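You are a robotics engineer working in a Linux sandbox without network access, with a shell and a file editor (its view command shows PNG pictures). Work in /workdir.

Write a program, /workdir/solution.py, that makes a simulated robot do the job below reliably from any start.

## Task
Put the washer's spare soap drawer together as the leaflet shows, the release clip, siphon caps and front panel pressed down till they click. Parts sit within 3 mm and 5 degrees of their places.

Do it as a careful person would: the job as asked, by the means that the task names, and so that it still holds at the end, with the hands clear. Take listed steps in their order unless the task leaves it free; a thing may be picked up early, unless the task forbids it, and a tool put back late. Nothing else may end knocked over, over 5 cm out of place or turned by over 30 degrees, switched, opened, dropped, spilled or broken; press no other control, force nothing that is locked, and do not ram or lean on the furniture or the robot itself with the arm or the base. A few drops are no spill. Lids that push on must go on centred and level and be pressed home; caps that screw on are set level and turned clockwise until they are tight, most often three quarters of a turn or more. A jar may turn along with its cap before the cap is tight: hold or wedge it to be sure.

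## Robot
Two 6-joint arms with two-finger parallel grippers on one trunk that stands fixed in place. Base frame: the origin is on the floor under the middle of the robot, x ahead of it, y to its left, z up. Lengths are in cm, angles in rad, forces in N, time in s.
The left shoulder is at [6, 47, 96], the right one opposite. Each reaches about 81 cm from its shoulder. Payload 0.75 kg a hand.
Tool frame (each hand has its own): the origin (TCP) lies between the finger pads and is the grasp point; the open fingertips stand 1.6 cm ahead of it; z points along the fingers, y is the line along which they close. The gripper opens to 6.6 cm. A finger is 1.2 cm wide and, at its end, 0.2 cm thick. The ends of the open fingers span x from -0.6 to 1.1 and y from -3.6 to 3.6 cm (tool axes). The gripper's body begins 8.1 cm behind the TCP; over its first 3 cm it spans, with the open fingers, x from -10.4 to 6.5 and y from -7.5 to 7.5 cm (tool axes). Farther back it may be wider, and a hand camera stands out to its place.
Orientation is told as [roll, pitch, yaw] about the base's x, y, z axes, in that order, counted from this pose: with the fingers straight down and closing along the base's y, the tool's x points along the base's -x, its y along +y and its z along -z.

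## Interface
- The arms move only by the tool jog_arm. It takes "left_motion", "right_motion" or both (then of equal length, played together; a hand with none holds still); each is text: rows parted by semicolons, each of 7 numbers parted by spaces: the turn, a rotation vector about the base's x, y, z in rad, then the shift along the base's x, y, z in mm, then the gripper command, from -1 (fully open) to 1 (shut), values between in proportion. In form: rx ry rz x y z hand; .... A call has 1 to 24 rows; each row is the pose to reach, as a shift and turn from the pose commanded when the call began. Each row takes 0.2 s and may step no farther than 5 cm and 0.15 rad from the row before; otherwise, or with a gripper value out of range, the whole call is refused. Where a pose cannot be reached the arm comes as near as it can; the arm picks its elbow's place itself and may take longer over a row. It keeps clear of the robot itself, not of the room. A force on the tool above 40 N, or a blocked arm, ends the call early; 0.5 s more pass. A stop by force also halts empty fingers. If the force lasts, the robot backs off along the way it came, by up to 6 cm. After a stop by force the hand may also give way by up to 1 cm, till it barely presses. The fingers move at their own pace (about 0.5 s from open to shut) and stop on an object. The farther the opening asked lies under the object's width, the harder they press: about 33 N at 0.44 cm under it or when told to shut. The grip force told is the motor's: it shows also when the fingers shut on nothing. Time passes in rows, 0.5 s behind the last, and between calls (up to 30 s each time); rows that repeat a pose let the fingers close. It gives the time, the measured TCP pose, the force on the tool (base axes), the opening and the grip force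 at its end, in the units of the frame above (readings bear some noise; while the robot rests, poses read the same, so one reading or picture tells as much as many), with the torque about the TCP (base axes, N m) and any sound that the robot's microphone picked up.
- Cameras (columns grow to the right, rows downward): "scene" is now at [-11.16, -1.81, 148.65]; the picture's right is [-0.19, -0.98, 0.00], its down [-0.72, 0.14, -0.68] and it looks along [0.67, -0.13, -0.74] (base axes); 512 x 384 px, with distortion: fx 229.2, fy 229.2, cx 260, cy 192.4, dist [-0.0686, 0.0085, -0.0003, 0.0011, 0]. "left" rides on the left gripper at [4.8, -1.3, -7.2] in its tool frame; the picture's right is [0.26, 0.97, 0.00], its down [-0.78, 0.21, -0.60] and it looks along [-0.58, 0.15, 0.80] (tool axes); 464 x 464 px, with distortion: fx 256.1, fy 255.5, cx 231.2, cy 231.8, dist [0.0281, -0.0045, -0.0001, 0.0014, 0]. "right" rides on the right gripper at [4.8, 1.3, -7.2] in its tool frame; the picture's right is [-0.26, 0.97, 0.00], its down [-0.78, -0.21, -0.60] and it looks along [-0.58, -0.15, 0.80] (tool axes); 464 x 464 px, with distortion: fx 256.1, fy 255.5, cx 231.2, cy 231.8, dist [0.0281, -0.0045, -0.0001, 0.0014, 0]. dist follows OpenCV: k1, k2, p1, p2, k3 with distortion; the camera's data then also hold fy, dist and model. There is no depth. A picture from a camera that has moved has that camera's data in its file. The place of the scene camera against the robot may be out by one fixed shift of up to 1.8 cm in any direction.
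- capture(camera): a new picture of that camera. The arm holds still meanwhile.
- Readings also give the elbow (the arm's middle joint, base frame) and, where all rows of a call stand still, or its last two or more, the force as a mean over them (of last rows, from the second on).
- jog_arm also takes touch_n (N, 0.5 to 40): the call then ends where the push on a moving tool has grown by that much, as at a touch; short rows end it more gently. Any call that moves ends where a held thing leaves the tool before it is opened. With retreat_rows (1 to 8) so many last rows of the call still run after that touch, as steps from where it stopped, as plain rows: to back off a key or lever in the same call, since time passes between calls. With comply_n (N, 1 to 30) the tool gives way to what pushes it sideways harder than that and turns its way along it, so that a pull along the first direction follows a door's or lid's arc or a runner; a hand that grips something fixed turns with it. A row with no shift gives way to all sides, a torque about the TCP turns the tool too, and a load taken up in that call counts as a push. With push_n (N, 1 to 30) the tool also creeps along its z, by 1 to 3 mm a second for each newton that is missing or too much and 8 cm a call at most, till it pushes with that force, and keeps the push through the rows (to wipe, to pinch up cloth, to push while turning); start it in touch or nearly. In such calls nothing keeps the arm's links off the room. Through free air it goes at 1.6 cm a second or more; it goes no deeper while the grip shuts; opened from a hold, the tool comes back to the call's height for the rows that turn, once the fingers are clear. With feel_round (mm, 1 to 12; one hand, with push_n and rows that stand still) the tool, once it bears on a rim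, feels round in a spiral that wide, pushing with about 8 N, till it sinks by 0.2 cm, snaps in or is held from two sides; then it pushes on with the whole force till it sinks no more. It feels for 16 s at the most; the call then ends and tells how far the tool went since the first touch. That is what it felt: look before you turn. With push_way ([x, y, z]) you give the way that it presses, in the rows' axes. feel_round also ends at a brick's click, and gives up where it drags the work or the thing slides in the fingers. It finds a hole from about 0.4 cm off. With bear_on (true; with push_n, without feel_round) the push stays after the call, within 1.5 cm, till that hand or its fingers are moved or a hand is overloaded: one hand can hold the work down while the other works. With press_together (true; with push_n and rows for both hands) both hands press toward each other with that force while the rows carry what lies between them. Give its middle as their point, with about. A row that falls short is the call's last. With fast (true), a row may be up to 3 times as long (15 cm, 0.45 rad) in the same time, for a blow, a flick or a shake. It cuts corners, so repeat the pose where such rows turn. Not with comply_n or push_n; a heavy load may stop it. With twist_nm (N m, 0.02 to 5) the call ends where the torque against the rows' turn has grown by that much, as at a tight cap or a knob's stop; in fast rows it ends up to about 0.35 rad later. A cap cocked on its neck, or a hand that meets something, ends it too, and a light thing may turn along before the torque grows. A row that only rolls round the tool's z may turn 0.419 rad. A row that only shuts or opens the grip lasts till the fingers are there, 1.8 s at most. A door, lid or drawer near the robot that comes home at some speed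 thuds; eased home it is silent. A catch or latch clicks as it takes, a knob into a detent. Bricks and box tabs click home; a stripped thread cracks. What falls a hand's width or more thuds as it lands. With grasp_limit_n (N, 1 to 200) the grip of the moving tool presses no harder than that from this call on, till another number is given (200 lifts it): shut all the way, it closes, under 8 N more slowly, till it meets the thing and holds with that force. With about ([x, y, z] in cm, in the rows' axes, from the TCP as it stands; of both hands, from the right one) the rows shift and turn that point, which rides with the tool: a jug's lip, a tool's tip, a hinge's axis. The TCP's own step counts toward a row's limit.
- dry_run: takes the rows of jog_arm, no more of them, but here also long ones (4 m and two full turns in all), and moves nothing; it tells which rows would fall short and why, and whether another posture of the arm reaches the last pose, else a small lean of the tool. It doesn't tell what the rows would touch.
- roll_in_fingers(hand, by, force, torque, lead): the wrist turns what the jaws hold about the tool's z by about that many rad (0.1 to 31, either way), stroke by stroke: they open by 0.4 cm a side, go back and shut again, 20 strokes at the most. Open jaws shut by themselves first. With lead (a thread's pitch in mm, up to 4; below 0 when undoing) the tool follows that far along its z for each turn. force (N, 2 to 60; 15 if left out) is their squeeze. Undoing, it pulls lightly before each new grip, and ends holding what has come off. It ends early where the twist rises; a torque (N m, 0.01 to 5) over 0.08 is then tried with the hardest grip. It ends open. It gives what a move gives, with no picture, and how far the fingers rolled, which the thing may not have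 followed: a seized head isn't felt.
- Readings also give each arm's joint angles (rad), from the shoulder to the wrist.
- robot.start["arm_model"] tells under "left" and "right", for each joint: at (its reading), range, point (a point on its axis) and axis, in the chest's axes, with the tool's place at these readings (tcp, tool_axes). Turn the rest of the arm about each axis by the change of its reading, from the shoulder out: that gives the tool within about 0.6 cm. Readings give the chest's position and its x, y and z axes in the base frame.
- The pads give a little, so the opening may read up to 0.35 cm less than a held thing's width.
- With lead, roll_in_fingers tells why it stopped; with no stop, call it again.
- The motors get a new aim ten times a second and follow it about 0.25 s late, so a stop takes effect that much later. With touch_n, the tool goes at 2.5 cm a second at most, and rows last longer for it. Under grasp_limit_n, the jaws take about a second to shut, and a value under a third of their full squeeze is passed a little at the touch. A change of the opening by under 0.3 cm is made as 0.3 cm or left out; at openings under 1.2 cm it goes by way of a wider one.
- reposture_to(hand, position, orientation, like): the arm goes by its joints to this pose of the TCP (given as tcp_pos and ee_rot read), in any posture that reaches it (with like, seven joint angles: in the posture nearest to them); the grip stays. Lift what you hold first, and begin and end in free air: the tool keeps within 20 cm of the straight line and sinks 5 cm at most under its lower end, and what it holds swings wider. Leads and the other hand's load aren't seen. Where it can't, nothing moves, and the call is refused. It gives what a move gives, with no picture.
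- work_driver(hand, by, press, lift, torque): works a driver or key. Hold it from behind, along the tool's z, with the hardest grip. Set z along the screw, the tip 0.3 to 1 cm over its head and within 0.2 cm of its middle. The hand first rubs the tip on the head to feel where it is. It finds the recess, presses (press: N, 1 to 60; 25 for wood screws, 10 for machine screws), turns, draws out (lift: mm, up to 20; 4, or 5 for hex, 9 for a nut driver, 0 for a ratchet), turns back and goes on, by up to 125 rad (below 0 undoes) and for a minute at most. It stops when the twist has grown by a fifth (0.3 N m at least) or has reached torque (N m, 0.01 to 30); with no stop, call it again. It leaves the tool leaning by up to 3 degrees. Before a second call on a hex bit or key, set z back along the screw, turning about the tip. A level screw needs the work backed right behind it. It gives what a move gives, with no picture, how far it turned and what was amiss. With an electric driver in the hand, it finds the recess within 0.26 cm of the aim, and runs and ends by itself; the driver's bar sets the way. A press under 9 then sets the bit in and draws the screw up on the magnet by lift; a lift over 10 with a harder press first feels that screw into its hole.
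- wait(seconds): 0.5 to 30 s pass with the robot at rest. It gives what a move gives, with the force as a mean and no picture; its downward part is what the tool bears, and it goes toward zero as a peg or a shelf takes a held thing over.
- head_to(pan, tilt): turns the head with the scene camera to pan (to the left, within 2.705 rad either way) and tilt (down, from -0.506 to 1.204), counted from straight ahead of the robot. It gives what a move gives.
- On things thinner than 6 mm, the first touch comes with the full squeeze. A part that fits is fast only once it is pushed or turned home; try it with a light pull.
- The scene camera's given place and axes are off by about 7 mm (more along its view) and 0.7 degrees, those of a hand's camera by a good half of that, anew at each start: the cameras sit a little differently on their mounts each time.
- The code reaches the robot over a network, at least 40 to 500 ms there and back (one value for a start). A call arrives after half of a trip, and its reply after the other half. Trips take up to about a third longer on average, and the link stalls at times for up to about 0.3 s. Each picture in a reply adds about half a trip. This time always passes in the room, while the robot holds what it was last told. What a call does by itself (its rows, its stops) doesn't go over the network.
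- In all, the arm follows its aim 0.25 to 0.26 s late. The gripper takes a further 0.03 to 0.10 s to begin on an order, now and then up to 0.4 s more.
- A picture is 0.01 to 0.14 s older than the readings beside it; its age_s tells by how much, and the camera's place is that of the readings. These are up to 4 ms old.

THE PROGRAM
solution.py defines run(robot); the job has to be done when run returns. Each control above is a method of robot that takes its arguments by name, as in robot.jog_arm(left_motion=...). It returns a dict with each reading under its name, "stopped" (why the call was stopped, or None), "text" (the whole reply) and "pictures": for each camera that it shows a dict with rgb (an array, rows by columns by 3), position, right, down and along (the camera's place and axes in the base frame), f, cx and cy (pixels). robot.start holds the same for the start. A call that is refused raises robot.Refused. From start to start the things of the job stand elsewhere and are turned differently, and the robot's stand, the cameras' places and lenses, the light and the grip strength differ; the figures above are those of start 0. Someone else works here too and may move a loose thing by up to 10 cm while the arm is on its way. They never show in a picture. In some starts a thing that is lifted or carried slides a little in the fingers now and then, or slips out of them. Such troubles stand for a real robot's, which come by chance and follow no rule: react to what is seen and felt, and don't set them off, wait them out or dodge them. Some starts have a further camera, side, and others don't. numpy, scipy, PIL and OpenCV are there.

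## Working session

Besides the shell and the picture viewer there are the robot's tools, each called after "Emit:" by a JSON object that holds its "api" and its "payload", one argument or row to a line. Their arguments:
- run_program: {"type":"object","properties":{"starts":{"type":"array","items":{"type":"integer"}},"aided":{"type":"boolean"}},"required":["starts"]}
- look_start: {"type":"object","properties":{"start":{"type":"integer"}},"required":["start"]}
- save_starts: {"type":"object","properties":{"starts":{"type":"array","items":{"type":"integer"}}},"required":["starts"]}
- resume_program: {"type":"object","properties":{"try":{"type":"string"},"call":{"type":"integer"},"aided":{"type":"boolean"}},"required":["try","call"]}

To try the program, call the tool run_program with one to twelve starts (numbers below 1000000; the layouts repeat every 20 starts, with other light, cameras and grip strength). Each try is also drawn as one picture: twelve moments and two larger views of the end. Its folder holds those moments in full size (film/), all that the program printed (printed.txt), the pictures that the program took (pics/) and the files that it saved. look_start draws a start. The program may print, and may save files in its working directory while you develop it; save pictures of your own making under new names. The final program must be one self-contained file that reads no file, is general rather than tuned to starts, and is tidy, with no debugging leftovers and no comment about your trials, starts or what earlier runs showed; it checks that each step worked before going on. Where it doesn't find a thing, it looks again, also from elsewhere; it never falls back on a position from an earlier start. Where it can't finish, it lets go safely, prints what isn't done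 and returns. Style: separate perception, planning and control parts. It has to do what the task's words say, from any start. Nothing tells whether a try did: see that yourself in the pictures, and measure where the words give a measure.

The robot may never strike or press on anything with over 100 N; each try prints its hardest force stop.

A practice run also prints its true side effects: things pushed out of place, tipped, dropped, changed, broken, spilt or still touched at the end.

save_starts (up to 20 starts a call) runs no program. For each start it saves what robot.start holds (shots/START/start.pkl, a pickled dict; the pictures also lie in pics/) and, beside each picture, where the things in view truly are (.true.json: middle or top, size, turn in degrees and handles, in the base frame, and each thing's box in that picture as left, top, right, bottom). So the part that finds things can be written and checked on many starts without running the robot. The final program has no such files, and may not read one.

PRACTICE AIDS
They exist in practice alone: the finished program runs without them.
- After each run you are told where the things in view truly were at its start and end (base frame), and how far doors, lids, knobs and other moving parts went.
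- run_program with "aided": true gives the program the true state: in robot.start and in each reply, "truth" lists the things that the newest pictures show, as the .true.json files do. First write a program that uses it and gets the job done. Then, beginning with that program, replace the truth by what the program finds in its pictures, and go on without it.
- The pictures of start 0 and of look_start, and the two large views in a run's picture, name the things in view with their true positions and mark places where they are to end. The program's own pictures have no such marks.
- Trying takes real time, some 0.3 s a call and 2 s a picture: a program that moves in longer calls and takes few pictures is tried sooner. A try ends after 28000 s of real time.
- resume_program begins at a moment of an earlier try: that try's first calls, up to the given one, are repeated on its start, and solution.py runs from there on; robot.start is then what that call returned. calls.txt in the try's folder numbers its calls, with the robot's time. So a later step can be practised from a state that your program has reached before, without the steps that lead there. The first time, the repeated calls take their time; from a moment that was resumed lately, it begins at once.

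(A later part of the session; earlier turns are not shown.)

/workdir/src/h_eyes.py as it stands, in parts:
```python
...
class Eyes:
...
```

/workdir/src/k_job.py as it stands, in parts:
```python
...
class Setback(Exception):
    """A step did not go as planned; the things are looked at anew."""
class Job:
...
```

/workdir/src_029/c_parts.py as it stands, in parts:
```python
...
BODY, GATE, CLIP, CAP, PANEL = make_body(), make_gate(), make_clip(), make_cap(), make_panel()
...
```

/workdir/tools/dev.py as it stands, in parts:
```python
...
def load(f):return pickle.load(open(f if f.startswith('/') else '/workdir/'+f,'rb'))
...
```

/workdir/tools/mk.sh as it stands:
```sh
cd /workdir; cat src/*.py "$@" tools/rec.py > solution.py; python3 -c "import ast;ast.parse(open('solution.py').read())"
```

```bash
cd /workdir; cat src/a_geometry.py src/b_shape.py src/e_hand.py src/f_arm.py
```

```text
"""Assembles the washer's soap drawer in the leaflet's order: gate, release clip, inserts, siphon caps, front panel.

Perception  fits models of the parts to the edges in the hand cameras' pictures, and learns
            the arms' errors from the drawer's body seen from several sides.
Planning    chooses viewpoints, grasps, regrasps by way of the table, and slides of the body.
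Control     moves the soft arms, lowers with an eye on the lag, and presses till it clicks.
The job     takes the steps in turn, checks each by sight and sound, and recovers from setbacks.
"""

import contextlib
import copy
import functools
import itertools

import cv2
import numpy as np
from scipy import ndimage
from scipy.spatial import ConvexHull
from scipy.spatial.transform import Rotation


# ======================================================================================
# Rigid motions: 4 x 4 matrices, lengths in cm
# ======================================================================================

X, Y, Z = np.eye(3)
inverse = np.linalg.inv


def frame(place=(0, 0, 0), axes=None):
    pose = np.eye(4)
    pose[:3, 3] = place
    if axes is not None:
        pose[:3, :3] = axes
    return pose


def turn(vector, place=(0, 0, 0)):
    """The pose turned by a rotation vector and standing at a place."""
    return frame(place, cv2.Rodrigues(np.asarray(vector, float))[0])


def carry(pose, points):
    return np.asarray(points, float) @ pose[:3, :3].T + pose[:3, 3]


def turn_of(pose):
    return Rotation.from_matrix(pose[:3, :3]).as_rotvec()


def gap(a, b):
    """Distance and angle between two poses."""
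    return np.linalg.norm(a[:3, 3] - b[:3, 3]), np.linalg.norm(turn_of(inverse(a) @ b))


def between(a, b, share):
    """The pose that share of the straight way from a to b."""
    return frame(a[:3, 3] + share * (b - a)[:3, 3], turn(share * turn_of(b @ inverse(a)))[:3, :3] @ a[:3, :3])


def box_skin(span, spacing):
    """Points on the faces of the box (x0, x1, y0, y1, z0, z1)."""
    ends = np.reshape(span, (3, 2))
    ticks = [np.linspace(low, high, int(np.ceil((high - low) / spacing)) + 1) for low, high in ends]
    points = np.array(list(itertools.product(*ticks)))
    return points[np.isclose(points[:, :, None], ends).any(axis=(1, 2))]


def shifted(pose, by):
    return frame(by) @ pose


def heading(vector):
    return np.arctan2(vector[1], vector[0])


def unit(vectors):
    return vectors / np.maximum(np.linalg.norm(vectors, axis=-1, keepdims=True), 1e-12)


# ======================================================================================
# Shapes: unions of boxes and upright cylinders, with the edges that a camera can see
# ======================================================================================

class Shape:
    """boxes: (x0, x1, y0, y1, z0, z1); rods: (x, y, radius, z0, z1);
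    rings: circles drawn on a face, (x, y, radius, z); lines: further edges, (from, to)."""

    def __init__(self, boxes=(), rods=(), rings=(), lines=(), step=0.25, pale_tops=False):
        spans = np.sort(np.array(boxes, float).reshape(-1, 3, 2), axis=2)
        self.low, self.high = spans[:, :, 0], spans[:, :, 1]
        self.rods = np.array(rods, float).reshape(-1, 5)
        self.step = step
        rims = [(x, y, r, z) for x, y, r, z0, z1 in self.rods for z in (z0, z1)]
        found = [edge for box in zip(self.low, self.high) for edge in self._box_edges(*box, pale_tops)]
        found += [self._circle(*circle) for circle in rims + list(rings)]
        found += [self._line(*np.array(line, float)) for line in lines]
        self.points, self.tangents, self.pale = (np.concatenate(column) for column in zip(*found))
        self.span = np.c_[self.points.min(axis=0), self.points.max(axis=0)]
        self.middle = self.span.mean(axis=1)

    def _line(self, start, end, pale=(0, 0, 0)):
        count = max(1, int(np.linalg.norm(end - start) / self.step))
        points = start + np.outer((np.arange(count) + 0.5) / count, end - start)
        return points, np.tile(unit(end - start), (count, 1)), np.tile(pale, (count, 1))

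    def _circle(self, x, y, radius, z):
        angles = np.linspace(0, 2 * np.pi, max(12, int(2 * np.pi * radius / self.step)), endpoint=False)
        out = np.c_[np.cos(angles), np.sin(angles), 0 * angles]
        return (x, y, z) + radius * out, np.cross(Z, out), 0 * out

    def _box_edges(self, low, high, pale_tops):
        """The stretches of a box's edges that are outer edges of the whole shape."""
        for along, side_a, side_b in itertools.product(range(3), (-1, 1), (-1, 1)):
            a, b = [axis for axis in range(3) if axis != along]
            out_a, out_b = side_a * np.eye(3)[a], side_b * np.eye(3)[b]
            start = np.where(out_a + out_b > 0, high, low)
            end = np.where(np.arange(3) == along, high, start)
            edge = self._line(start, end, -out_a if pale_tops and out_b[2] > 0 else (0, 0, 0))
            probes = (out_a + out_b, out_a - out_b, out_b - out_a)
            free = np.all([self.distance(edge[0] + 0.02 * probe) > 0 for probe in probes], axis=0)
            yield tuple(column[free] for column in edge)

    def thinned(self, step):
        """The same shape with its edge points about that far apart."""
        other, stride = copy.copy(self), round(step / self.step)
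        other.points, other.tangents, other.pale = self.points[::stride], self.tangents[::stride], self.pale[::stride]
        other.step = step
        return other

    def distance(self, points):
        """Distance of points from the solid; below zero inside."""
        beyond = np.maximum(self.low - points[:, None], points[:, None] - self.high)
        each = [np.linalg.norm(np.maximum(beyond, 0), axis=2) + np.minimum(beyond.max(axis=2), 0)]
        for x, y, radius, z0, z1 in self.rods:
            beyond = np.c_[np.hypot(points[:, 0] - x, points[:, 1] - y) - radius,
                           np.maximum(z0 - points[:, 2], points[:, 2] - z1)]
            each.append(np.linalg.norm(np.maximum(beyond, 0), axis=1) + np.minimum(beyond.max(axis=1), 0))
        return np.column_stack(each).min(axis=1)

    def clearance(self, points, most):
        """The least distance of the points from the solid, told up to most."""
        near = np.all((points > self.span[:, 0] - most) & (points < self.span[:, 1] + most), axis=1)
        return min(most, self.distance(points[near]).min()) if near.any() else most

    def hides(self, points, eye, slack=0.02):
        """Whether the solid, shrunk by slack, lies between the eye and each point."""
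        rays = points - eye
        rays[np.abs(rays) < 1e-9] = 1e-9
        ends = [(side - eye) / rays[:, None] for side in (self.low + slack, self.high - slack)]
        enter, leave = np.minimum(*ends).max(axis=2), np.maximum(*ends).min(axis=2)
        hidden = ((enter < leave) & (enter < 1) & (leave > 0)).any(axis=1)
        for x, y, radius, z0, z1 in self.rods:
            off = eye[:2] - (x, y)
            a, b = (rays[:, :2] ** 2).sum(axis=1), rays[:, :2] @ off
            root = np.sqrt(np.maximum(b * b - a * (off @ off - (radius - slack) ** 2), 0))
            ends = [(z - eye[2]) / rays[:, 2] for z in (z0 + slack, z1 - slack)]
            enter = np.maximum((-b - root) / a, np.minimum(*ends))
            leave = np.minimum((-b + root) / a, np.maximum(*ends))
            hidden |= (enter < leave) & (enter < 1) & (leave > 0)
        return hidden

    def edges(self, eye):
        """Edge points with tangents and the way to their pale side, rods' outlines included."""
        found = [(self.points, self.tangents, self.pale)]
        for x, y, radius, z0, z1 in self.rods:
            off = eye[:2] - (x, y)
            spread = np.arccos(min(1, radius / (np.linalg.norm(off) + 1e-9)))
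            for angle in heading(off) + np.array([-spread, spread]):
                foot = np.array([x + radius * np.cos(angle), y + radius * np.sin(angle), z0])
                found.append(self._line(foot, foot + (z1 - z0) * Z))
        return [np.concatenate(column) for column in zip(*found)]


def footprint_distance(shape, pose, points):
    """How far points (x, y) lie from the patch of table that a shape covers."""
    corners = carry(pose, list(itertools.product(*shape.span)))[:, :2]
    centre, size, angle = cv2.minAreaRect(corners.astype(np.float32))
    beyond = np.abs((points - centre) @ turn(Z * np.radians(angle))[:2, :2]) - np.array(size) / 2
    return np.linalg.norm(np.maximum(beyond, 0), axis=-1)
# ======================================================================================
# Perception: the fingers in the hand's own picture
# ======================================================================================

WIDEST = 6.6
# Straight edges of the finger on the tool's +y side, y counted from its tip's inner edge.
FINGER_EDGES = np.array([
    [(-0.221, 0.01, 1.748), (0.790, 0.01, 1.748)], [(-0.221, 0.01, 1.748), (-2.601, 0.649, -5)],
    [(0.790, 0.01, 1.748), (1.669, 0.533, -3)], [(0.753, 0.252, 1.748), (1.740, 2.209, -3)],
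    [(0.163, 0.18, -0.055), (-1.579, 0.649, -5)], [(0.163, 0.18, -0.055), (0.753, 0.46, -3)]])
# Cross-sections of that finger: z, then its spans in x and in y.
FINGER_SECTIONS = np.array([(1.75, -0.22, 0.79, 0.0, 0.26), (-3.0, -1.9, 1.75, 0.45, 2.25),
                            (-4.2, -2.4, 2.3, 0.55, 4.2), (-6.0, -3.0, 3.3, 0.7, 4.2)])


def finger_corners(opening, side):
    """Corners of a finger's cross-sections in the tool frame."""
    return np.array([[(x, side * (y + opening / 2), z) for x in (x0, x1) for y in (y0, y1)]
                     for z, x0, x1, y0, y1 in FINGER_SECTIONS])


def finger_mask(view, mount, opening):
    mask = np.zeros((view.height, view.width), np.uint8)
    for side in (-1, 1):
        corners = finger_corners(opening, side)
        for near, far in zip(corners, corners[1:]):
            points = np.concatenate([near + share * (far - near) for share in np.linspace(0, 1, 6)])
            outline = cv2.convexHull(np.round(view.pixels(carry(inverse(mount), points))).astype(np.int32))
            cv2.fillConvexPoly(mask, outline, 1)
    return cv2.dilate(mask, cv2.getStructuringElement(cv2.MORPH_ELLIPSE, (9, 9))) > 0


def find_mount(views, nominal):
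    """The camera's true pose in the tool frame, from where the open fingers appear."""
    fingers = Shape(lines=[(edge + WIDEST / 2 * Y) * (1, side, 1) for side in (-1, 1) for edge in FINGER_EDGES],
                    step=0.1)
    views = [copy.copy(view) for view in views]
    for view in views:
        view.pose, view.blocked = nominal, np.zeros_like(view.blocked)
    leeway = [0.005] * 3 + [0.3] * 3
    sideways = (-0.8, -0.4, 0, 0.4, 0.8)
    tries = [fit_shape(views[:1], fingers, frame(nominal[:3, :3] @ off), leeway, nominal, reaches=(10, 6, 3, 2))
             for off in itertools.product(sideways, sideways, (-0.7, 0, 0.7))]
    best = max(tries, key=lambda fit: fit.count)
    return inverse(fit_shape(views, fingers, best.pose, leeway, nominal, reaches=(3, 2, 2)).pose) @ nominal




# ======================================================================================
# The arms' kinematics. Angles: waist, shoulder, elbow, forearm roll, wrist pitch, wrist roll
# ======================================================================================

SIDES = ("left", "right")
SHOULDER = {"left": np.array([6.0, 47, 96]), "right": np.array([6.0, -47, 96])}
UPPER_ARM, FOREARM, HAND = np.array([5.955, 0, 30]), 30.0, 19.97
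JOINT_AXES = np.array([Z, Y, Y, Z, Y, Z])
JOINT_STEPS = np.array([0 * Z, 0 * Z, UPPER_ARM, FOREARM * Z, 0 * Z, 0 * Z])
FINGERS_DOWN = np.diag([-1.0, 1, -1])


def joint_frames(side, angles):
    """The frame of each joint, and last that of the tool."""
    frames = [frame(SHOULDER[side])]
    for axis, step, angle in zip(JOINT_AXES, JOINT_STEPS, angles):
        frames.append(frames[-1] @ turn(axis * angle, step))
    return np.array(frames[1:] + [frames[-1] @ frame(HAND * Z)])


def tool_pose(side, angles):
    return joint_frames(side, angles)[-1]


def jacobian(frames, point):
    """Turn of the tool and shift of a point that rides on it, per radian of each joint."""
    axes = np.einsum("nij,nj->ni", frames[:6, :3, :3], JOINT_AXES)
    return np.c_[axes, np.cross(axes, point - frames[:6, :3, 3])].T


def joint_angles(side, poses):
    """Angles, elbow up and wrist bent down, for one or many tool poses; NaN out of reach."""
    axes = poses[..., :3, :3]
    x, y, z = np.moveaxis(poses[..., :3, 3] - HAND * axes[..., 2] - SHOULDER[side], -1, 0)
    upper, crook = np.linalg.norm(UPPER_ARM), np.arctan2(UPPER_ARM[0], UPPER_ARM[2])
    cosine = (x * x + y * y + z * z - upper ** 2 - FOREARM ** 2) / (2 * upper * FOREARM)
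    bend = np.arccos(np.where(np.abs(cosine) <= 1, cosine, np.nan))
    waist = np.arctan2(y, x)
    lean = np.arctan2(np.hypot(x, y), z) - np.arctan2(FOREARM * np.sin(bend), upper + FOREARM * np.cos(bend))
    out = np.stack([np.cos(waist), np.sin(waist), 0 * x], axis=-1)
    cos, sin = np.cos(lean + bend)[..., None], np.sin(lean + bend)[..., None]
    wrist = np.stack([cos * out - sin * Z, np.cross(Z, out), sin * out + cos * Z], axis=-2) @ axes
    return np.stack([waist, lean - crook, bend + crook, np.arctan2(wrist[..., 1, 2], wrist[..., 0, 2]),
                     np.arccos(np.clip(wrist[..., 2, 2], -1, 1)),
                     np.arctan2(wrist[..., 2, 1], -wrist[..., 2, 0])], axis=-1)


def mirror(side):
    """The signs with which the robot tells these angles."""
    return np.array([-1, 1, 1, -1, 1, -1] if side == "left" else [1] * 6)


def read_pose(side, reply):
    axes = Rotation.from_euler("xyz", reply[side + "_ee_rot"]).as_matrix() @ FINGERS_DOWN
    return frame(reply[side + "_tcp_pos"], axes)


GIVEN_MOUNT = {"left": turn((-0.5438, -0.4188, 1.2641), (4.83, -1.28, -7.25)),
               "right": turn((-0.4482, -0.5818, 1.7594), (4.83, 1.28, -7.25))}


class ArmModel:
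    """Where a hand truly is at given joint readings. Its errors are: the six joints' zeros,
    the turn and shift of the arm's foot, and the turn and shift of the hand on its wrist."""

    SPREAD = np.array([0.04] * 6 + [0.007] * 3 + [0.5] * 3 + [0.004] * 3 + [0.1] * 3)

    def __init__(self, side, mount, errors=np.zeros(18)):
        self.side, self.mount, self.errors = side, mount, errors
        self.zeros = errors[:6]
        self.foot = turn(errors[6:9], errors[9:12] + SHOULDER[side]) @ frame(-SHOULDER[side])
        self.wrist = turn(errors[12:15], errors[15:])

    def frames(self, angles):
        return self.foot @ joint_frames(self.side, angles + self.zeros)

    def tool(self, angles):
        return self.frames(angles)[-1] @ self.wrist

    def camera(self, angles):
        return self.tool(angles) @ self.mount

    def angles(self, poses):
        return joint_angles(self.side, inverse(self.foot) @ poses @ inverse(self.wrist)) - self.zeros


def calibrate(models, sightings, table, moved_after):
    """Fits the arms' errors, the table's height and the body's place on it to sightings: (side, joint
    angles, the body's pose in the camera's frame). The first `moved_after` of them show it at another place.
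    Returns how unlikely that is, the arms' models, the table's height and the body's last pose."""
    sightings = [(*sighting, number >= moved_after) for number, sighting in enumerate(sightings)]
    places = {late: models[side].camera(angles) @ seen for side, angles, seen, late in sightings}
    start = np.concatenate([models[side].errors for side in SIDES] + [[table]] +
                           [(*pose[:2, 3], heading(pose[:3, 0])) for pose in places.values()])
    expected = np.r_[np.zeros(36), start[36:]]
    spread = np.r_[ArmModel.SPREAD, ArmModel.SPREAD, 3, np.full(3 * len(places), 10)]

    def unpack(values):
        arms = {side: ArmModel(side, models[side].mount, errors)
                for side, errors in zip(SIDES, values[:36].reshape(2, -1))}
        poses = [turn(Z * yaw, (x, y, values[36])) for x, y, yaw in values[37:].reshape(-1, 3)]
        return arms, values[36], dict(zip(places, poses))

    def misfit(values):
        arms, _, poses = unpack(values)
        errors = [inverse(poses[late]) @ arms[side].camera(angles) @ seen for side, angles, seen, late in sightings]
        return np.ravel([np.r_[cv2.Rodrigues(error[:3, :3])[0][:, 0] / 0.0025, error[:3, 3] / 0.04]
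                         for error in errors])

    values, prior = start, np.diag(spread ** -2.0)
    for _ in range(3):
        now = misfit(values)
        slopes = np.array([(misfit(values + 1e-4 * nudge) - now) / 1e-4 for nudge in np.eye(len(values))]).T
        weights = np.ones(len(now))
        for _ in range(6):
            step = np.linalg.solve(slopes.T * weights @ slopes + prior,
                                   prior @ (expected - values) - slopes.T @ (weights * now))
            weights = np.repeat(1 / (1 + np.mean((now + slopes @ step).reshape(-1, 6) ** 2, axis=1) / 4), 6)
        values = values + step
    arms, table, poses = unpack(values)
    cost = -4 * np.log(weights).sum() + np.sum(((values - expected) / spread) ** 2) + 40 * len(places)
    return cost, arms, table, poses[True]
```

```bash
cd /workdir; cat > /tmp/ov1.py <<'E'


# ---- development only: fault injection
_th, _sd = Eyes.track_held, Job.set_down
def _track(self, part, view, held):
    if part.kind is GATE and part.set_downs == 0: return None
    if part.kind is CLIP: return None
    return _th(self, part, view, held)
def _set_down(self, hold):
    if self.load.kind is CLIP and self.load.failed_holds: raise Setback("injected: no way")
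    return _sd(self, hold)
Eyes.track_held, Job.set_down = _track, _set_down
E
sh tools/mk.sh /tmp/ov1.py
```

```text
(no output)
```

Emit:
{"api": "run_program", "payload": {
  "starts": [203,209],
  "aided": true
}}

```text
start 203: the program ran to its end; ended at 480 s after 198 calls; force stops 0; side effects: none; picture: runs/031_start203/film.png
truly, at the start (base frame, cm): soap drawer body middle [49.1, 7.1, 76.4], turned -87.0 degrees; softener insert middle [42.0, 25.6, 75.9], turned 54.0 degrees; bleach insert middle [31.1, 18.1, 75.9], turned -136.0 degrees; liquid detergent gate middle [58.6, 27.3, 76.8], turned 79.0 degrees; siphon cap middle [53.4, -4.7, 76.4], turned 18.0 degrees; siphon cap middle [46.4, -16.9, 76.4], turned -20.0 degrees; release clip middle [62.2, -16.2, 75.1], turned -43.0 degrees; drawer front panel middle [31.9, 1.9, 77.6], turned -113.0 degrees; almond nougat box middle [35.0, 35.0, 75.3], turned -88.0 degrees; saffron tin middle [49.5, 35.5, 75.2], turned -95.0 degrees; olive soap box middle [34.0, 43.8, 75.7], turned -88.0 degrees; sewing kit tin middle [48.0, 44.0, 75.2], turned -92.0 degrees
truly, at the end (base frame, cm): soap drawer body middle [49.0, 7.2, 76.4], turned -87.0 degrees; softener insert middle [42.0, 25.6, 75.9], turned 54.0 degrees; bleach insert middle [31.1, 18.1, 75.9], turned -136.0 degrees; liquid detergent gate middle [52.1, 12.1, 77.2], turned -87.0 degrees; siphon cap middle [53.4, -4.7, 76.4], turned 18.0 degrees; siphon cap middle [46.4, -16.9, 76.4], turned -20.0 degrees; release clip middle [55.4, 6.2, 77.8], turned 91.0 degrees; drawer front panel middle [31.9, 1.9, 77.6], turned -113.0 degrees; olive soap box middle [34.0, 43.8, 75.7], turned -88.0 degrees; almond nougat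 box middle [35.0, 35.0, 75.3], turned -88.0 degrees; sewing kit tin middle [48.0, 44.0, 75.2], turned -92.0 degrees; saffron tin middle [49.5, 35.5, 75.2], turned -95.0 degrees; brown parcel carton back bottom flap middle [31.6, 62.5, 75.2], turned to 0.0 degrees (shut 90.0, open 0.0); brown parcel carton back wall middle [41.0, 62.5, 75.2], turned to 178.0 degrees (shut 90.0, open 0.0); brown parcel carton back top flap middle [50.4, 62.5, 75.2], turned to 0.0 degrees (shut 90.0, open 0.0)
truly, parts that move: brown parcel carton right wall turns from 90 (shut) to 0 (open) degrees: 2 at the start, 2 to 2 on the way, 2 at the end; brown parcel carton back wall turns from 90 (shut) to 0 (open) degrees: 178 at the start, 178 to 178 on the way, 178 at the end; brown parcel carton back top flap turns from 90 (shut) to 0 (open) degrees: 0 at the start, 0 to 0 on the way, 0 at the end; brown parcel carton back bottom flap turns from 90 (shut) to 0 (open) degrees: 0 at the start, 0 to 0 on the way, 0 at the end; brown parcel carton right top flap turns from 90 (shut) to 0 (open) degrees: -0 at the start, -0 to -0 on the way, -0 at the end; brown parcel carton left top flap turns from 90 (shut) to 0 (open) degrees: 0 at the start, 0 to 0 on the way, 0 at the end; brown parcel carton right bottom flap turns from 90 (shut) to 0 (open) degrees: -0 at the start, -0 to -0 on the way, -0 at the end
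detergent gate: the detergent gate is not seen in the fingers
release clip: the release clip is no longer there
release clip: the release clip is not seen in the fingers
release clip: injected: no way
release clip: injected: no way
release clip: injected: no way
release clip: injected: no way
release clip: injected: no way
release clip: injected: no way
release clip: injected: no way
release clip: injected: no way
release clip: injected: no way
Stopping: the release clip could not be put in.
Not done, or not made sure of: release clip, softener insert, bleach insert, softener's siphon cap, bleach's siphon cap, front panel.
calls 199 pics 46 cpu 86

start 209: the program ran to its end; ended at 392 s after 149 calls; force stops 0; side effects: none; picture: runs/031_start209/film.png
truly, at the start (base frame, cm): soap drawer body middle [51.2, 7.1, 76.4], turned -163.0 degrees; softener insert middle [27.6, 10.9, 75.9], turned -167.0 degrees; bleach insert middle [29.5, -9.1, 75.9], turned 12.0 degrees; liquid detergent gate middle [40.9, 24.8, 76.8], turned 89.0 degrees; siphon cap middle [44.0, -9.5, 76.4], turned 9.0 degrees; siphon cap middle [45.9, -14.0, 76.4], turned 32.0 degrees; release clip middle [60.9, -9.0, 75.1], turned -127.0 degrees; drawer front panel middle [34.7, 9.6, 77.6], turned -87.0 degrees; almond nougat box middle [35.0, 35.0, 75.3], turned -88.0 degrees; saffron tin middle [49.5, 35.5, 75.2], turned -95.0 degrees; olive soap box middle [34.0, 43.8, 75.7], turned -88.0 degrees; sewing kit tin middle [48.0, 44.0, 75.2], turned -92.0 degrees
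truly, at the end (base frame, cm): soap drawer body middle [51.0, 7.2, 76.4], turned -164.0 degrees; softener insert middle [27.6, 10.9, 75.9], turned -167.0 degrees; bleach insert middle [29.5, -9.1, 75.9], turned 12.0 degrees; liquid detergent gate middle [56.4, 5.4, 77.2], turned -164.0 degrees; siphon cap middle [44.0, -9.5, 76.4], turned 9.0 degrees; siphon cap middle [45.9, -14.0, 76.4], turned 32.0 degrees; release clip middle [51.5, 0.8, 77.8], turned -163.0 degrees; drawer front panel middle [34.7, 9.6, 77.6], turned -87.0 degrees; olive soap box middle [34.0, 43.8, 75.7], turned -88.0 degrees; almond nougat box middle [35.0, 35.0, 75.3], turned -88.0 degrees; sewing kit tin middle [48.0, 44.0, 75.2], turned -92.0 degrees; saffron tin middle [49.5, 35.5, 75.2], turned -95.0 degrees
truly, parts that move: brown parcel carton right top flap turns from 90 (shut) to 0 (open) degrees: -0 at the start, -0 to -0 on the way, -0 at the end; brown parcel carton back top flap turns from 90 (shut) to 0 (open) degrees: 0 at the start, 0 to 0 on the way, 0 at the end; brown parcel carton back bottom flap turns from 90 (shut) to 0 (open) degrees: 0 at the start, 0 to 0 on the way, 0 at the end; brown parcel carton right wall turns from 90 (shut) to 0 (open) degrees: 2 at the start, 2 to 2 on the way, 2 at the end; brown parcel carton back wall turns from 90 (shut) to 0 (open) degrees: 178 at the start, 178 to 178 on the way, 178 at the end
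detergent gate: the detergent gate is not seen in the fingers
release clip: the release clip is not seen in the fingers
release clip: injected: no way
release clip: injected: no way
release clip: injected: no way
release clip: injected: no way
release clip: injected: no way
release clip: injected: no way
release clip: injected: no way
release clip: injected: no way
release clip: injected: no way
release clip: injected: no way
Stopping: the release clip could not be put in.
Not done, or not made sure of: release clip, softener insert, bleach insert, softener's siphon cap, bleach's siphon cap, front panel.
calls 150 pics 30 cpu 55
```

```bash
cd /workdir; python3 tools/final.py /workdir/solution.py; wc solution.py; grep -n -i "truth\|TRACE\|open(\|pickle\|start \|trial\|debug\|SAY" solution.py; cat src/g_find.py
```

```text
2364 lines; over 120: 0 over 130: 0
  2364  14500 119769 solution.py
104:        points = start + np.outer((np.arange(count) + 0.5) / count, end - start)
117:            start = np.where(out_a + out_b > 0, high, low)
455:    """Moves a shape from its start pose onto the edges in the views. leeway: how far it is
458:    about = start if about is None else about
629:    start = np.concatenate([models[side].errors for side in SIDES] + [[table]] +
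1261:    """Joint angles from start to goal, lifted at the shoulder so that the points that ride
1812:        start = self.pose


# ======================================================================================
# Perception: searching for the body
# ======================================================================================

AREA = np.array([(16.0, 72.0), (-46.0, 56.0)])      # the part of the table that is searched


def area_grid(cell, height):
    x, y = np.meshgrid(*(np.arange(low, high, cell) + cell / 2 for low, high in AREA), indexing="ij")
    return np.dstack([x, y, np.full_like(x, height)])


def from_above(view, image, grid, mode=cv2.INTER_LINEAR):
    """An image of the view laid out on a grid of points, and which of them the view shows."""
    near = carry(inverse(view.pose), grid.reshape(-1, 3))
    pixels = view.pixels(near)
    shown = view.shows(pixels) & (near[:, 2] > 1)
    return view.sample(image, pixels.reshape(*grid.shape[:2], 2), mode), shown.reshape(grid.shape[:2])


def edge_directions(view, height, cell):
    """The edges in a level plane, as vectors at twice the angle of their normals."""
    fine = area_grid(cell / 4, height)
    picture, shown = from_above(view, np.log(cv2.GaussianBlur(view.rgb.mean(axis=2), (0, 0), 0.7) + 12), fine)
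    slope = (cv2.Scharr(picture, -1, 0, 1) + 1j * cv2.Scharr(picture, -1, 1, 0)) / 32
    field = slope ** 2 / (np.abs(slope) ** 2 + 0.04 ** 2) * shown
    field = cv2.GaussianBlur(np.dstack([field.real, field.imag]).astype(np.float32), (0, 0), 2.5)
    return field[2::4, 2::4]


def peaks(scores, apart, count):
    """Indices of the highest scores that lie more than `apart` cells from each other."""
    scores, found = scores.copy(), []
    for _ in range(count):
        found.append(np.unravel_index(np.argmax(scores), scores.shape))
        scores[tuple(slice(max(0, at - apart), at + apart + 1) for at in found[-1])] = -np.inf
    return found


def body_guesses(view, table, count=5):
    """Poses at which the tops of the body's walls would lie on edges of the picture."""
    cell, half, yaws = 0.4, 36, np.radians(range(0, 360, 4))
    points, tangents = BODY.shape.points, BODY.shape.tangents
    scores = 0
    for height in (3.58, 4.8):
        field = edge_directions(view, table + height, cell)
        tops = np.abs(points[:, 2] - height) < 0.03
        layers = []
        for yaw in yaws:
            cells = np.round(carry(turn(Z * yaw), points[tops])[:, :2] / cell).astype(int) + half
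            angles = 2 * (heading(tangents[tops].T) + yaw + QUARTER)
            pattern = np.zeros((2 * half + 1, 2 * half + 1, 2), np.float32)
            np.add.at(pattern, tuple(cells.T), np.c_[np.cos(angles), np.sin(angles)])
            layers.append(sum(cv2.filter2D(field[..., k], -1, pattern[..., k], borderType=cv2.BORDER_CONSTANT)
                              for k in (0, 1)))
        scores = scores + np.array(layers)
    grid = area_grid(cell, table)
    return [turn(Z * yaws[yaw], grid[row, column]) for yaw, row, column in peaks(scores, 3, count)]


def fit_body(view, guesses, riders, others):
    """The best fit of the body, free in all six ways, from any of the guesses."""
    def fit_from(pose, reaches):
        return fit_shape([view], BODY.shape, pose, [0.06] * 3 + [1.5] * 3, None, others, reaches, riders)

    best = max((fit_from(guess, (12, 8, 4, 2)) for guess in guesses), key=lambda fit: fit.count * fit.share)
    return fit_from(best.pose, (4, 2, 2))


# ======================================================================================
# Perception: searching for the parts, by colour first and then by edges
# ======================================================================================

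COLOURS = ("table", "pale", "orange", "red", "blue", "green", "yellow")
HUES = unit(np.array([(0.5, -0.55), (0.85, 0), (-0.4, 0.55), (-0.6, -0.6), (0.15, -0.9)]))
PALE = np.array([-0.04, 0.02])
VOXEL, LAYERS, BORDER = 0.4, 22, 30
SURE, CERTAIN = 0.5, 0.62      # merits of a fit: believed where the part is expected, and believed anywhere


def chroma(view):
    """Each pixel's red and blue against its green, whatever the brightness."""
    logs = np.log(cv2.GaussianBlur(view.rgb, (0, 0), 1) + 6)
    return logs[..., ::2] - logs[..., 1:2]


def outline_mask(view, shape, pose, grow=0):
    near = carry(inverse(view.pose) @ pose, shape.points[::2])
    mask = np.zeros((view.height, view.width), np.uint8)
    if (near[:, 2] > 1).any():
        cv2.fillConvexPoly(mask, cv2.convexHull(np.round(view.pixels(near[near[:, 2] > 1])).astype(np.int32)), 1)
    return cv2.dilate(mask, np.ones((2 * grow + 1,) * 2, np.uint8)) > 0


def measure_palette(views, body):
    """How one camera shows the white of the body, and the bare table round it."""
    white, table = [], []
    surround = Shape([(-16, 16, -16, 16, -0.1, 0)], step=2)
    for view in views:
        on_body, colours = outline_mask(view, BODY.shape, body), chroma(view)
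        white.append(colours[on_body & ~view.blocked])
        table.append(colours[outline_mask(view, surround, body) & ~on_body & ~view.blocked])
    return [np.median(np.concatenate(pile), axis=0) for pile in (white, table)]


def classify(view, palette):
    """The number in COLOURS of each pixel; past the last where glare leaves no colour."""
    white, table = palette
    colours = chroma(view) - white
    level = cv2.GaussianBlur(view.rgb.mean(axis=2), (0, 0), 1)
    towards = table - white - PALE
    unfaded = colours / np.interp(level, (130, 235), (1, 0.3))[..., None]
    bare = (unfaded - PALE) @ towards > towards @ towards / 2
    labels = np.where(np.linalg.norm(colours, axis=2) > 0.38, 2 + np.argmax(colours @ HUES.T, axis=2), ~bare)
    return np.where((level > 238) & ~bare, len(COLOURS), labels).astype(np.uint8)


def colour_volume(views, table, known):
    """For each colour and each voxel above the table, the share of the views in which it has
    that colour. What the known things account for is left out."""
    floor = area_grid(VOXEL, table)
    grid = np.concatenate([floor + layer * VOXEL * Z for layer in range(LAYERS)])
    votes = np.zeros((len(COLOURS) + 1, *grid.shape[:2]), np.float32)
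    for view in views:
        labels = view.labels.copy()
        for thing in known:
            own = (view.labels == COLOURS.index(thing.kind.colour)) | (view.labels < 2)
            labels[outline_mask(view, thing.kind.shape, thing.pose, 1) & own] = len(COLOURS)
        labels, shown = from_above(view, labels, grid, cv2.INTER_NEAREST)
        votes += (labels == np.arange(len(votes))[:, None, None]) & shown
    return (votes[:-1] / (votes[:-1].sum(axis=0) + 0.4)).reshape(len(COLOURS), LAYERS, *floor.shape[:2])


class Ground:
    """The table's top, the foot of the leaflet behind the kit, and the clutter: coloured things
    other than the known ones, which are taken to be no taller than the body."""

    def __init__(self, volume, table, known):
        self.grid, self.tallest = area_grid(VOXEL, table), table + BODY.shape.span[2, 1]
        distances = [footprint_distance(thing.kind.shape, thing.pose, self.grid[..., :2]) for thing in known]
        covered = np.min(distances, axis=0) < 1.2
        bare = ndimage.binary_opening(volume[0, 0] > 0.3, np.ones((4, 4))) | covered
        farthest = np.max(np.where(bare, self.grid[..., 0], 0), axis=0)
        self.leaflet = np.percentile(farthest[np.abs(self.grid[0, :, 1] - known[0].middle[1]) < 15], 20)
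        top = np.zeros(bare.shape, np.uint8)
        cv2.fillConvexPoly(top, cv2.convexHull(cv2.findNonZero(bare.astype(np.uint8))), 1)
        self.top = (top > 0) & (self.grid[..., 0] < self.leaflet)
        patches, _ = ndimage.label(ndimage.binary_opening(self.top & ~bare, np.ones((4, 4))))
        vivid = ndimage.binary_opening(volume[2:, 0].sum(axis=0) > 0.5, np.ones((3, 3)))
        self._set_clutter(ndimage.binary_dilation(np.isin(patches, patches[vivid & (patches > 0)])))
        self.to_edge = VOXEL * ndimage.distance_transform_edt(np.pad(self.top, 1))[1:-1, 1:-1]

    def _set_clutter(self, clutter):
        self.clutter = clutter
        self.to_clutter = VOXEL * ndimage.distance_transform_edt(np.pad(~clutter, 1))[1:-1, 1:-1]

    def explain(self, shape, pose):
        """Strikes out the clutter that turns out to be a part of the kit."""
        under = footprint_distance(shape, pose, self.grid[..., :2]) < 1.2
        patches, _ = ndimage.label(self.clutter)
        small = [patch for patch in np.unique(patches[under]) if np.mean(under[patches == patch]) > 0.3]
        self._set_clutter(self.clutter & ~under & ~np.isin(patches, small))

    def _cells(self, points):
        cells = np.round((points[..., :2] - self.grid[0, 0, :2]) / VOXEL).astype(int)
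        return tuple(np.moveaxis(np.clip(cells, 0, np.array(self.top.shape) - 1), -1, 0))

    def clearance(self, points):
        return np.hypot(self.to_clutter[self._cells(points)], np.maximum(points[:, 2] - self.tallest, 0)).min()

    def room(self, points):
        cells = self._cells(points)
        return np.minimum(self.to_clutter[cells], self.to_edge[cells])


def colour_guesses(kind, volume, ground, count):
    """Resting poses at which the part is filled with its colour and has others round it."""
    shape, (rows, columns) = kind.shape, ground.top.shape
    own = volume[COLOURS.index(kind.colour)]
    own, others = (np.pad(part, ((0, 0), (BORDER, BORDER), (BORDER, BORDER)))
                   for part in (own, volume.sum(axis=0) - own))
    inside = np.clip(shape.points, shape.span[:, 0] + 0.25, shape.span[:, 1] - 0.25)
    around = box_skin(shape.span + (-0.8, 0.8), 1.0)

    def mean_at(shares, points):
        cells = np.round(points[points[:, 2] > 0] / VOXEL).astype(int) + (BORDER, BORDER, 0)
        cells = cells[np.linspace(0, len(cells) - 1, 70).astype(int)]
        return sum(shares[min(z, LAYERS - 1), x:x + rows, y:y + columns] for x, y, z in cells) / len(cells)

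    found = []
    for rest in kind.rests:
        yaws = np.radians(range(0, 360, 5 if np.ptp(shape.span) > 15 else 12))
        poses = [turn(Z * yaw) @ rest for yaw in (yaws[:1] if kind.stands_round(rest) else yaws)]
        scores = np.array([mean_at(own, carry(pose, inside)) * mean_at(others, carry(pose, around)) for pose in poses])
        scores *= ground.top & ~(ground.clutter & (kind.colour == "pale"))
        found += [(scores[at], shifted(poses[at[0]], ground.grid[at[1:]])) for at in peaks(scores, 4, count)]
    return sorted(found, key=lambda guess: -guess[0])[:count]


def evidence(fit):
    """Edge points that were found, less a fine for those that were not; upright is likelier."""
    return fit.count * (1 - 0.25 / max(fit.share, 0.01) + 0.15 * fit.pose[2, 2])


def fit_on_table(views, kind, pose, others, reaches=(6, 3, 2)):
    about = frame(carry(pose, kind.shape.middle))
    return fit_shape(views, kind.shape, pose, [0.003, 0.003, 0.15, 0.5, 0.5, 0.03], about, others, reaches)


def colour_match(view, kind, pose, others):
    """From 0 to 1: how well a part's outline is filled with its colour, and has others round it."""
    free = ~np.any([view.blocked] + [outline_mask(view, *other, 2) for other in others], axis=0)
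    inside, wider = (outline_mask(view, kind.shape, pose, grow) for grow in (0, 7))
    own = view.labels == COLOURS.index(kind.colour)
    filled, spilt = ((own[zone & free].sum() + 20 * guess) / ((zone & free).sum() + 20)
                     for zone, guess in ((inside, 0.5), (wider & ~inside, 0)))
    return filled * (1 - spilt)


def edges_in_colour(views, kind, pose, others):
    """The share of a part's edge points in sight that have its colour beside them."""
    hits = []
    for view in views:
        own = ndimage.maximum_filter(view.labels == COLOURS.index(kind.colour), 5)
        columns, rows = np.round(seen_edges(view, kind.shape, pose, others)[1]).astype(int).T
        hits += list(own[rows, columns])
    return sum(hits) / max(len(hits), 1)


def merit(views, kind, fit, others):
    """How sure a fit is, by edges and by colour."""
    return fit.share + 0.3 * np.mean([colour_match(view, kind, fit.pose, others) for view in views])


def best_views(views, kind, pose, others, count):
    """The views that show most of a part."""
    def shown(view):
        points = seen_edges(view, kind.shape, pose, others)[0]
        return len(points) / np.linalg.norm(view.pose[:3, 3] - pose[:3, 3])
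    return sorted(views, key=shown)[-count:]


def fit_look_alikes(views, kind, pose, others, margin=0.0):
    """The best fit among the poses in which the part takes up about the same room. Another
    than the given one has to be better by the margin."""
    first = fit_on_table(views, kind, pose, others)
    fits = [fit_on_table(views, kind, alike, others, (3, 2)) for alike in kind.look_alikes(first.pose)]
    return max([first] + fits, key=lambda fit: evidence(fit) + margin * first.count * (fit is first))


def find_part(kind, views, volume, ground, others, least):
    """The best fit of a part anywhere on the table, or None if its merit is under `least`."""
    guesses = colour_guesses(kind, volume, ground, 14)
    tries = [(score, fit_on_table(best_views(views, kind, pose, others, 4), kind, pose, others))
             for score, pose in guesses if score > max(0.15, 0.5 * guesses[0][0])]
    if not tries:
        return None
    pose = max(tries, key=lambda entry: entry[0] + 2 * entry[1].share)[1].pose
    views = best_views(views, kind, pose, others, 6)
    fit = fit_look_alikes(views, kind, pose, others)
    TRACE("  found", kind.colour, round(fit.share, 2), round(merit(views[-3:], kind, fit, others), 2), carry(fit.pose, kind.shape.middle))
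    return fit if merit(views[-3:], kind, fit, others) > least else None
```

```bash
cd /workdir; sed -n 1,300p src/i_plan.py
```

```text
# ======================================================================================
# Planning: what stands where, and the room that a hand needs
# ======================================================================================

PINCH = np.array([0.28, 0, 1.25])      # the point of the tool that is brought onto a pinch
TIP = np.array([0.28, 0, 1.75])        # the end of the shut fingers
PALM = np.concatenate([box_skin(box, 1.5) for box in (
    (-4.5, 4.0, -7.5, 7.5, -15, -8.1), (3.0, 6.5, -3.5, 3.5, -11, -6.8), (-10.4, -4.5, -3.2, 3.2, -14, -8.1),
    (-3, 3, -3, 3, -23, -15))])
TRUNK_FRONT, TRUNK_TOP = 18.0, 84.0


@functools.lru_cache(maxsize=None)
def hand_points(opening):
    """Points on the outside of a hand, in the tool frame."""
    points = [PALM]
    for z in (1.75, 1.5, 1.25, 1.0, 0.7, 0.4, 0, -0.5, -1, -1.6, -2.3, -3, -3.8, -4.6, -5.5, -6.4, -7.3):
        x0, x1, y0, y1 = (np.interp(-z, -FINGER_SECTIONS[:, 0], column) for column in FINGER_SECTIONS[:, 1:].T)
        points.append([(x, side * (y + opening / 2), z)
                       for x in np.linspace(x0, x1, 4) for y in (y0, y1) for side in BOTH])
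    return np.concatenate(points)


HAND_CORNERS = hand_points(2.0)[ConvexHull(hand_points(2.0)).vertices]


def clearance_among(solids, points, most):
    for shape, pose in solids:
        most = min(most, shape.clearance(carry(inverse(pose), points), max(most, 0)))
    return most


class World:
    def __init__(self):
        self.table = 74.0
        self.body = Thing("drawer body", BODY)
        self.parts = [Thing("siphon cap" if seat.kind is CAP else seat.name, seat.kind) for seat in SEATS]
        self.things = [self.body] + self.parts
        self.ground = None
        self.body_in_doubt = True

    @property
    def loose(self):
        return [part for part in self.parts if part.pose is not None and not part.seat]

    @property
    def drawer(self):
        """The body and the parts that are in it."""
        return [self.body] + [part for part in self.parts if part.seat]

    @property
    def assembled(self):
        """The body and the parts that have been seen at home in it."""
        return [self.body] + [part for part in self.parts if part.at_home]

    @property
    def riders(self):
        return [(part.kind.shape.thinned(0.3), part.seat.pose) for part in self.assembled[1:]]

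    def occupant(self, seat):
        return next((part for part in self.parts if part.seat is seat), None)

    def is_filled(self, seat):
        """Whether a seat's part has been seen at home, and heard to click if it is one that does."""
        part = self.occupant(seat)
        return bool(part and part.at_home and (part.clicked or not part.kind.clicks))

    def home(self, seat):
        return self.body.pose @ seat.pose

    def solids(self, without=()):
        return [(thing.kind.shape, thing.pose) for thing in self.things
                if thing.pose is not None and thing not in without]

    def without(self, things):
        other = copy.copy(self)
        other.things = [thing for thing in self.things if thing not in things]
        return other

    def move(self, thing, pose):
        """Takes a new pose of a thing; with the body goes all that sits in it."""
        move = pose @ inverse(thing.pose)
        for moved in self.drawer if thing is self.body else [thing]:
            moved.pose = move @ moved.pose

    def doubt(self, thing):
        """Marks a thing as one that has to be found anew."""
        if thing is self.body:
            self.body_in_doubt = True
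        else:
            thing.lose()

    def clearance(self, points, without=(), most=2.5):
        """How near points come to the things, to what else stands about, to the trunk and to
        the leaning leaflet. Until the table is mapped, all that is near it counts as taken."""
        x, _, z = points.T
        leaflet = self.ground.leaflet if self.ground else 64
        least = min(most, np.min(0.9 * (leaflet - x) + 0.33 * (z - self.table)),
                    np.min(np.maximum(x - TRUNK_FRONT, z - TRUNK_TOP)))
        if not self.ground:
            return min(least, self.headroom(points) - 9)
        points = points[z < self.table + 15]
        if not len(points):
            return least
        return clearance_among(self.solids(without), points, min(least, self.ground.clearance(points)))

    def clearance_without(self, thing):
        return lambda points, most: self.clearance(points, [thing], most)

    def headroom(self, points):
        return points[:, 2].min() - self.table

    def lift_needed(self, points, without, least):
        """How far points must rise, from `least` on, to be clear of everything."""
        return next((lift for lift in np.arange(least, 9, 0.5) if self.clearance(points + lift * Z, without) > 1.4), 9)

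    def room(self, points, without=()):
        """How much bare table there is round each point (x, y)."""
        distances = [footprint_distance(*solid, points) for solid in self.solids(without)]
        return np.min(distances + [self.ground.room(points)], axis=0)


def excess(value):
    return np.maximum(value, 0)


def strain(angles):
    """How awkward postures are; infinite where they come too near a joint's end."""
    _, shoulder, elbow, forearm, pitch, roll = np.moveaxis(angles, -1, 0)
    possible = ((-1.0 < shoulder) & (shoulder < 1.19) & (0.45 < elbow) & (elbow < 2.6) & (np.abs(forearm) < 2.5)
                & (0.25 < pitch) & (pitch < 2.05) & (np.abs(roll) < 2.9))
    cost = (4 * excess(0.95 - elbow) ** 2 + 20 * excess(shoulder - 1.0) ** 2 + 300 * excess(shoulder - 1.12) ** 2
            + 0.15 * forearm ** 2 + 4 * excess(0.6 - pitch) ** 2 + excess(np.abs(roll) - 2.4) ** 2)
    return np.where(possible, cost, np.inf)


def tilt(poses):
    """How far the fingers lean from straight down."""
    return np.arccos(np.clip(-poses[..., 2, 2], -1, 1))


def arched_path(world, model, start, goal, points, without=()):
    """Joint angles from start to goal, lifted at the shoulder so that the points that ride
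    on the tool pass over everything. None if they cannot."""
    swing = np.abs(goal - start) @ (25, 25, 20, 10, 11, 7)
    line = np.linspace(start, goal, int(swing) + 3)
    up = np.array([0, -1, 0, 0, 0, 0])

    def lift_needed(angles):
        for lift in np.arange(0, 0.6, 0.025):
            there = carry(model.tool(angles + lift * up), points)
            if world.headroom(there) > 1.2 and world.clearance(there, without, 1.9) > 1.8:
                return lift
        return np.inf

    lifts = np.array([lift_needed(angles) for angles in line])
    if np.isinf(lifts).any():
        return None
    lifts = np.minimum(np.maximum.accumulate(lifts), np.maximum.accumulate(lifts[::-1])[::-1])
    places = np.arange(len(lifts))
    lifts = np.max(lifts - 0.015 * excess(np.abs(places[:, None] - places) - 2), axis=1)
    return np.concatenate([[start], line + lifts[:, None] * up, [goal]])


# ======================================================================================
# Planning: where to look from
# ======================================================================================

def viewpoints(model, target, distance, elevations, sight):
    """Postures, with their strain, in which the hand's camera has the target along `sight`."""
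    turns = np.arange(0, 2 * np.pi, np.pi / 8)
    eulers = [(azimuth, QUARTER + elevation, roll) for azimuth in turns for elevation in elevations for roll in turns]
    cameras = np.tile(np.eye(4), (len(eulers), 1, 1))
    cameras[:, :3, :3] = Rotation.from_euler("ZYZ", eulers).as_matrix()
    cameras[:, :3, 3] = target - distance * cameras[:, :3, :3] @ unit(sight)
    tools = cameras @ inverse(model.mount)
    angles = model.angles(tools)
    cost = strain(angles) + excess(tilt(tools) - 0.9) * 3
    return angles[np.isfinite(cost)], cost[np.isfinite(cost)]


def choose_viewpoint(world, model, points, target, distance, near, unlike, sight,
                     elevations=(0.9, 1.15, 1.4), without=()):
    """A posture that is free for the points that ride on the tool, has a clear sight of the
    target, is not far from the posture `near`, and looks otherwise than the camera poses
    `unlike`. None if there is none."""
    angles, cost = viewpoints(model, target, distance, elevations, sight)
    cameras = np.array([model.camera(posture) for posture in angles]).reshape(-1, 4, 4)
    cost = cost + 0.25 * np.abs(angles - near) @ (1, 1, 1, 1, 1, 0.7)
    for other in unlike:
        cost += 2 * np.exp(-np.sum((cameras[:, :3, 2] - other[:3, 2]) ** 2, axis=1) / 0.25)
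        cost += 2 * np.exp(-np.sum((cameras[:, :3, :3] - other[:3, :3]) ** 2, axis=(1, 2)) / 1.5)
    for index in np.argsort(cost):
        hand = carry(model.tool(angles[index]), points)
        line = np.linspace(target, cameras[index, :3, 3], 30)[3:]
        if world.headroom(hand) > 2 and world.clearance(hand) > 2 and (
                world.ground is None or world.clearance(line, without) > 0.8):
            return angles[index]
    return None


def least_seen(world, views, near=None):
    """The spot of the table that the views have shown least, of those not far from `near`."""
    ground = world.ground
    spots = ground.grid[::4, ::4]
    wanted = (ground.room(spots) > 1).astype(float)
    reach = 28 if near is None else 8
    near = world.body.middle if near is None else near
    wanted *= np.exp(-0.5 * (np.linalg.norm((spots - near)[..., :2], axis=2) / reach) ** 2)
    for view in views:
        shown = from_above(view, view.labels, spots + 2 * Z, cv2.INTER_NEAREST)[1]
        wanted *= 1 - 0.5 * shown * (np.linalg.norm(spots - view.pose[:3, 3], axis=2) < 34)
    return spots[peaks(cv2.GaussianBlur(wanted, (0, 0), 2), 0, 1)[0]] + 2 * Z


# ======================================================================================
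# Planning: grasps, and chains of them by way of the table
# ======================================================================================

HOVER = 3.5          # how far above a grasp the hand stops to look
REGRASP = 2.0        # the cost of setting a part down and taking it anew


class Grasp:
    """The tool's pose in a part's frame, with the opening for letting go."""

    def __init__(self, pose, width, cost=0.0):
        self.pose, self.width, self.cost = pose, width, cost
        self.loose = round(max(width + 0.7, 1.3), 2)


@functools.lru_cache(maxsize=None)
def grasps_of(kind):
    grasps = []
    for point, axis, width, cost in kind.pinches:
        for side, angle in itertools.product(BOTH[:1] if len(kind.twins) > 1 else BOTH, np.radians(range(0, 360, 10))):
            along = turn(axis * angle)[:3, :3] @ (X if axis[2] else -Z)
            axes = np.array([np.cross(side * axis, along), side * axis, along]).T
            grasp = Grasp(frame(point - axes @ PINCH, axes), width, cost)
            if kind.shape.clearance(carry(grasp.pose, hand_points(grasp.loose)), 1) > 0.08:
                grasps.append(grasp)
    return grasps


class Hold:
    """One hand holding a part that stands at a pose: how wide it may open there, and how far
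    above that pose it must let go."""

    def __init__(self, side, grasp, pose, twin):
        self.side, self.grasp, self.pose, self.twin = side, grasp, pose, twin
        self.tool = pose @ twin @ grasp.pose
        self.opening, self.drop = grasp.loose, 0.0

    @property
    def hand(self):
        return carry(self.tool, hand_points(self.opening))


def table_strain(model, tools):
    """The arm's strain at these poses of the tool; infinite where it cannot also hover above them."""
    return np.where(np.isfinite(strain(model.angles(shifted(tools, HOVER * Z)))), strain(model.angles(tools)), np.inf)


def hidden_share(world, thing, hold):
    """How much of a thing the others hide from the camera of the hand that holds it."""
    points, eye = carry(hold.pose, thing.kind.shape.points[::12]), (hold.tool @ GIVEN_MOUNT[hold.side])[:3, 3]
    return np.mean(np.any([shape.hides(carry(inverse(pose), points), carry(inverse(pose), eye))
                           for shape, pose in world.solids([thing])], axis=0))


def room_on_table(world, thing, hold):
    """Completes a hold on a part that stands free; returns the cost of what is in its way."""
    best = np.inf
    for play in (2.4, 1.5, 1.0):
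        opening = round(min(WIDEST, max(1.3, hold.grasp.width + play)), 2)
        hand = carry(hold.tool, hand_points(opening))
        own = min(thing.kind.shape.clearance(carry(inverse(hold.pose @ hold.twin), hand + lift * Z), 1)
                  for lift in (0, 0.7, 1.5))
        free = min(world.clearance(hand + lift * Z, [thing], 1.5) for lift in (0, 1.5))
        if free > 0.3 and own > 0.07 and world.headroom(hand) > 0.2 and world.headroom(hand[:len(PALM)]) > 0.8:
            cost = (1.5 - free) ** 2 + 0.4 * (2.4 - play) ** 2
            if cost < best:
                best, hold.opening = cost, opening
        if best < 0.3:
            break
    return best + 6 * excess(hidden_share(world, thing, hold) - 0.4)


def room_at_seat(clearance, table, hold, seat, margin=0.15):
    """Completes a hold on a part in its seat; returns the cost of letting go early, or of a tight fit."""
    hand = carry(hold.tool, np.concatenate([hand_points(hold.grasp.loose), hand_points(hold.grasp.width)[len(PALM):]]))
    drops = np.arange(0, min(seat.entered - 0.3, 2.0), 0.25)
    for hold.drop in drops:
        free = clearance(hand + hold.drop * Z, 1)
        if free > margin and all(clearance(hand + (hold.drop + lift) * Z, 1) > margin for lift in (0.6, 1.5)):
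            palm = clearance(hand[:len(PALM)] + hold.drop * Z, 1.5)
            if palm > 4 * margin and hand[:, 2].min() + hold.drop > table + 0.8:
                tight = excess(0.4 - free - 0.3 * (drops[-1] - hold.drop))
```

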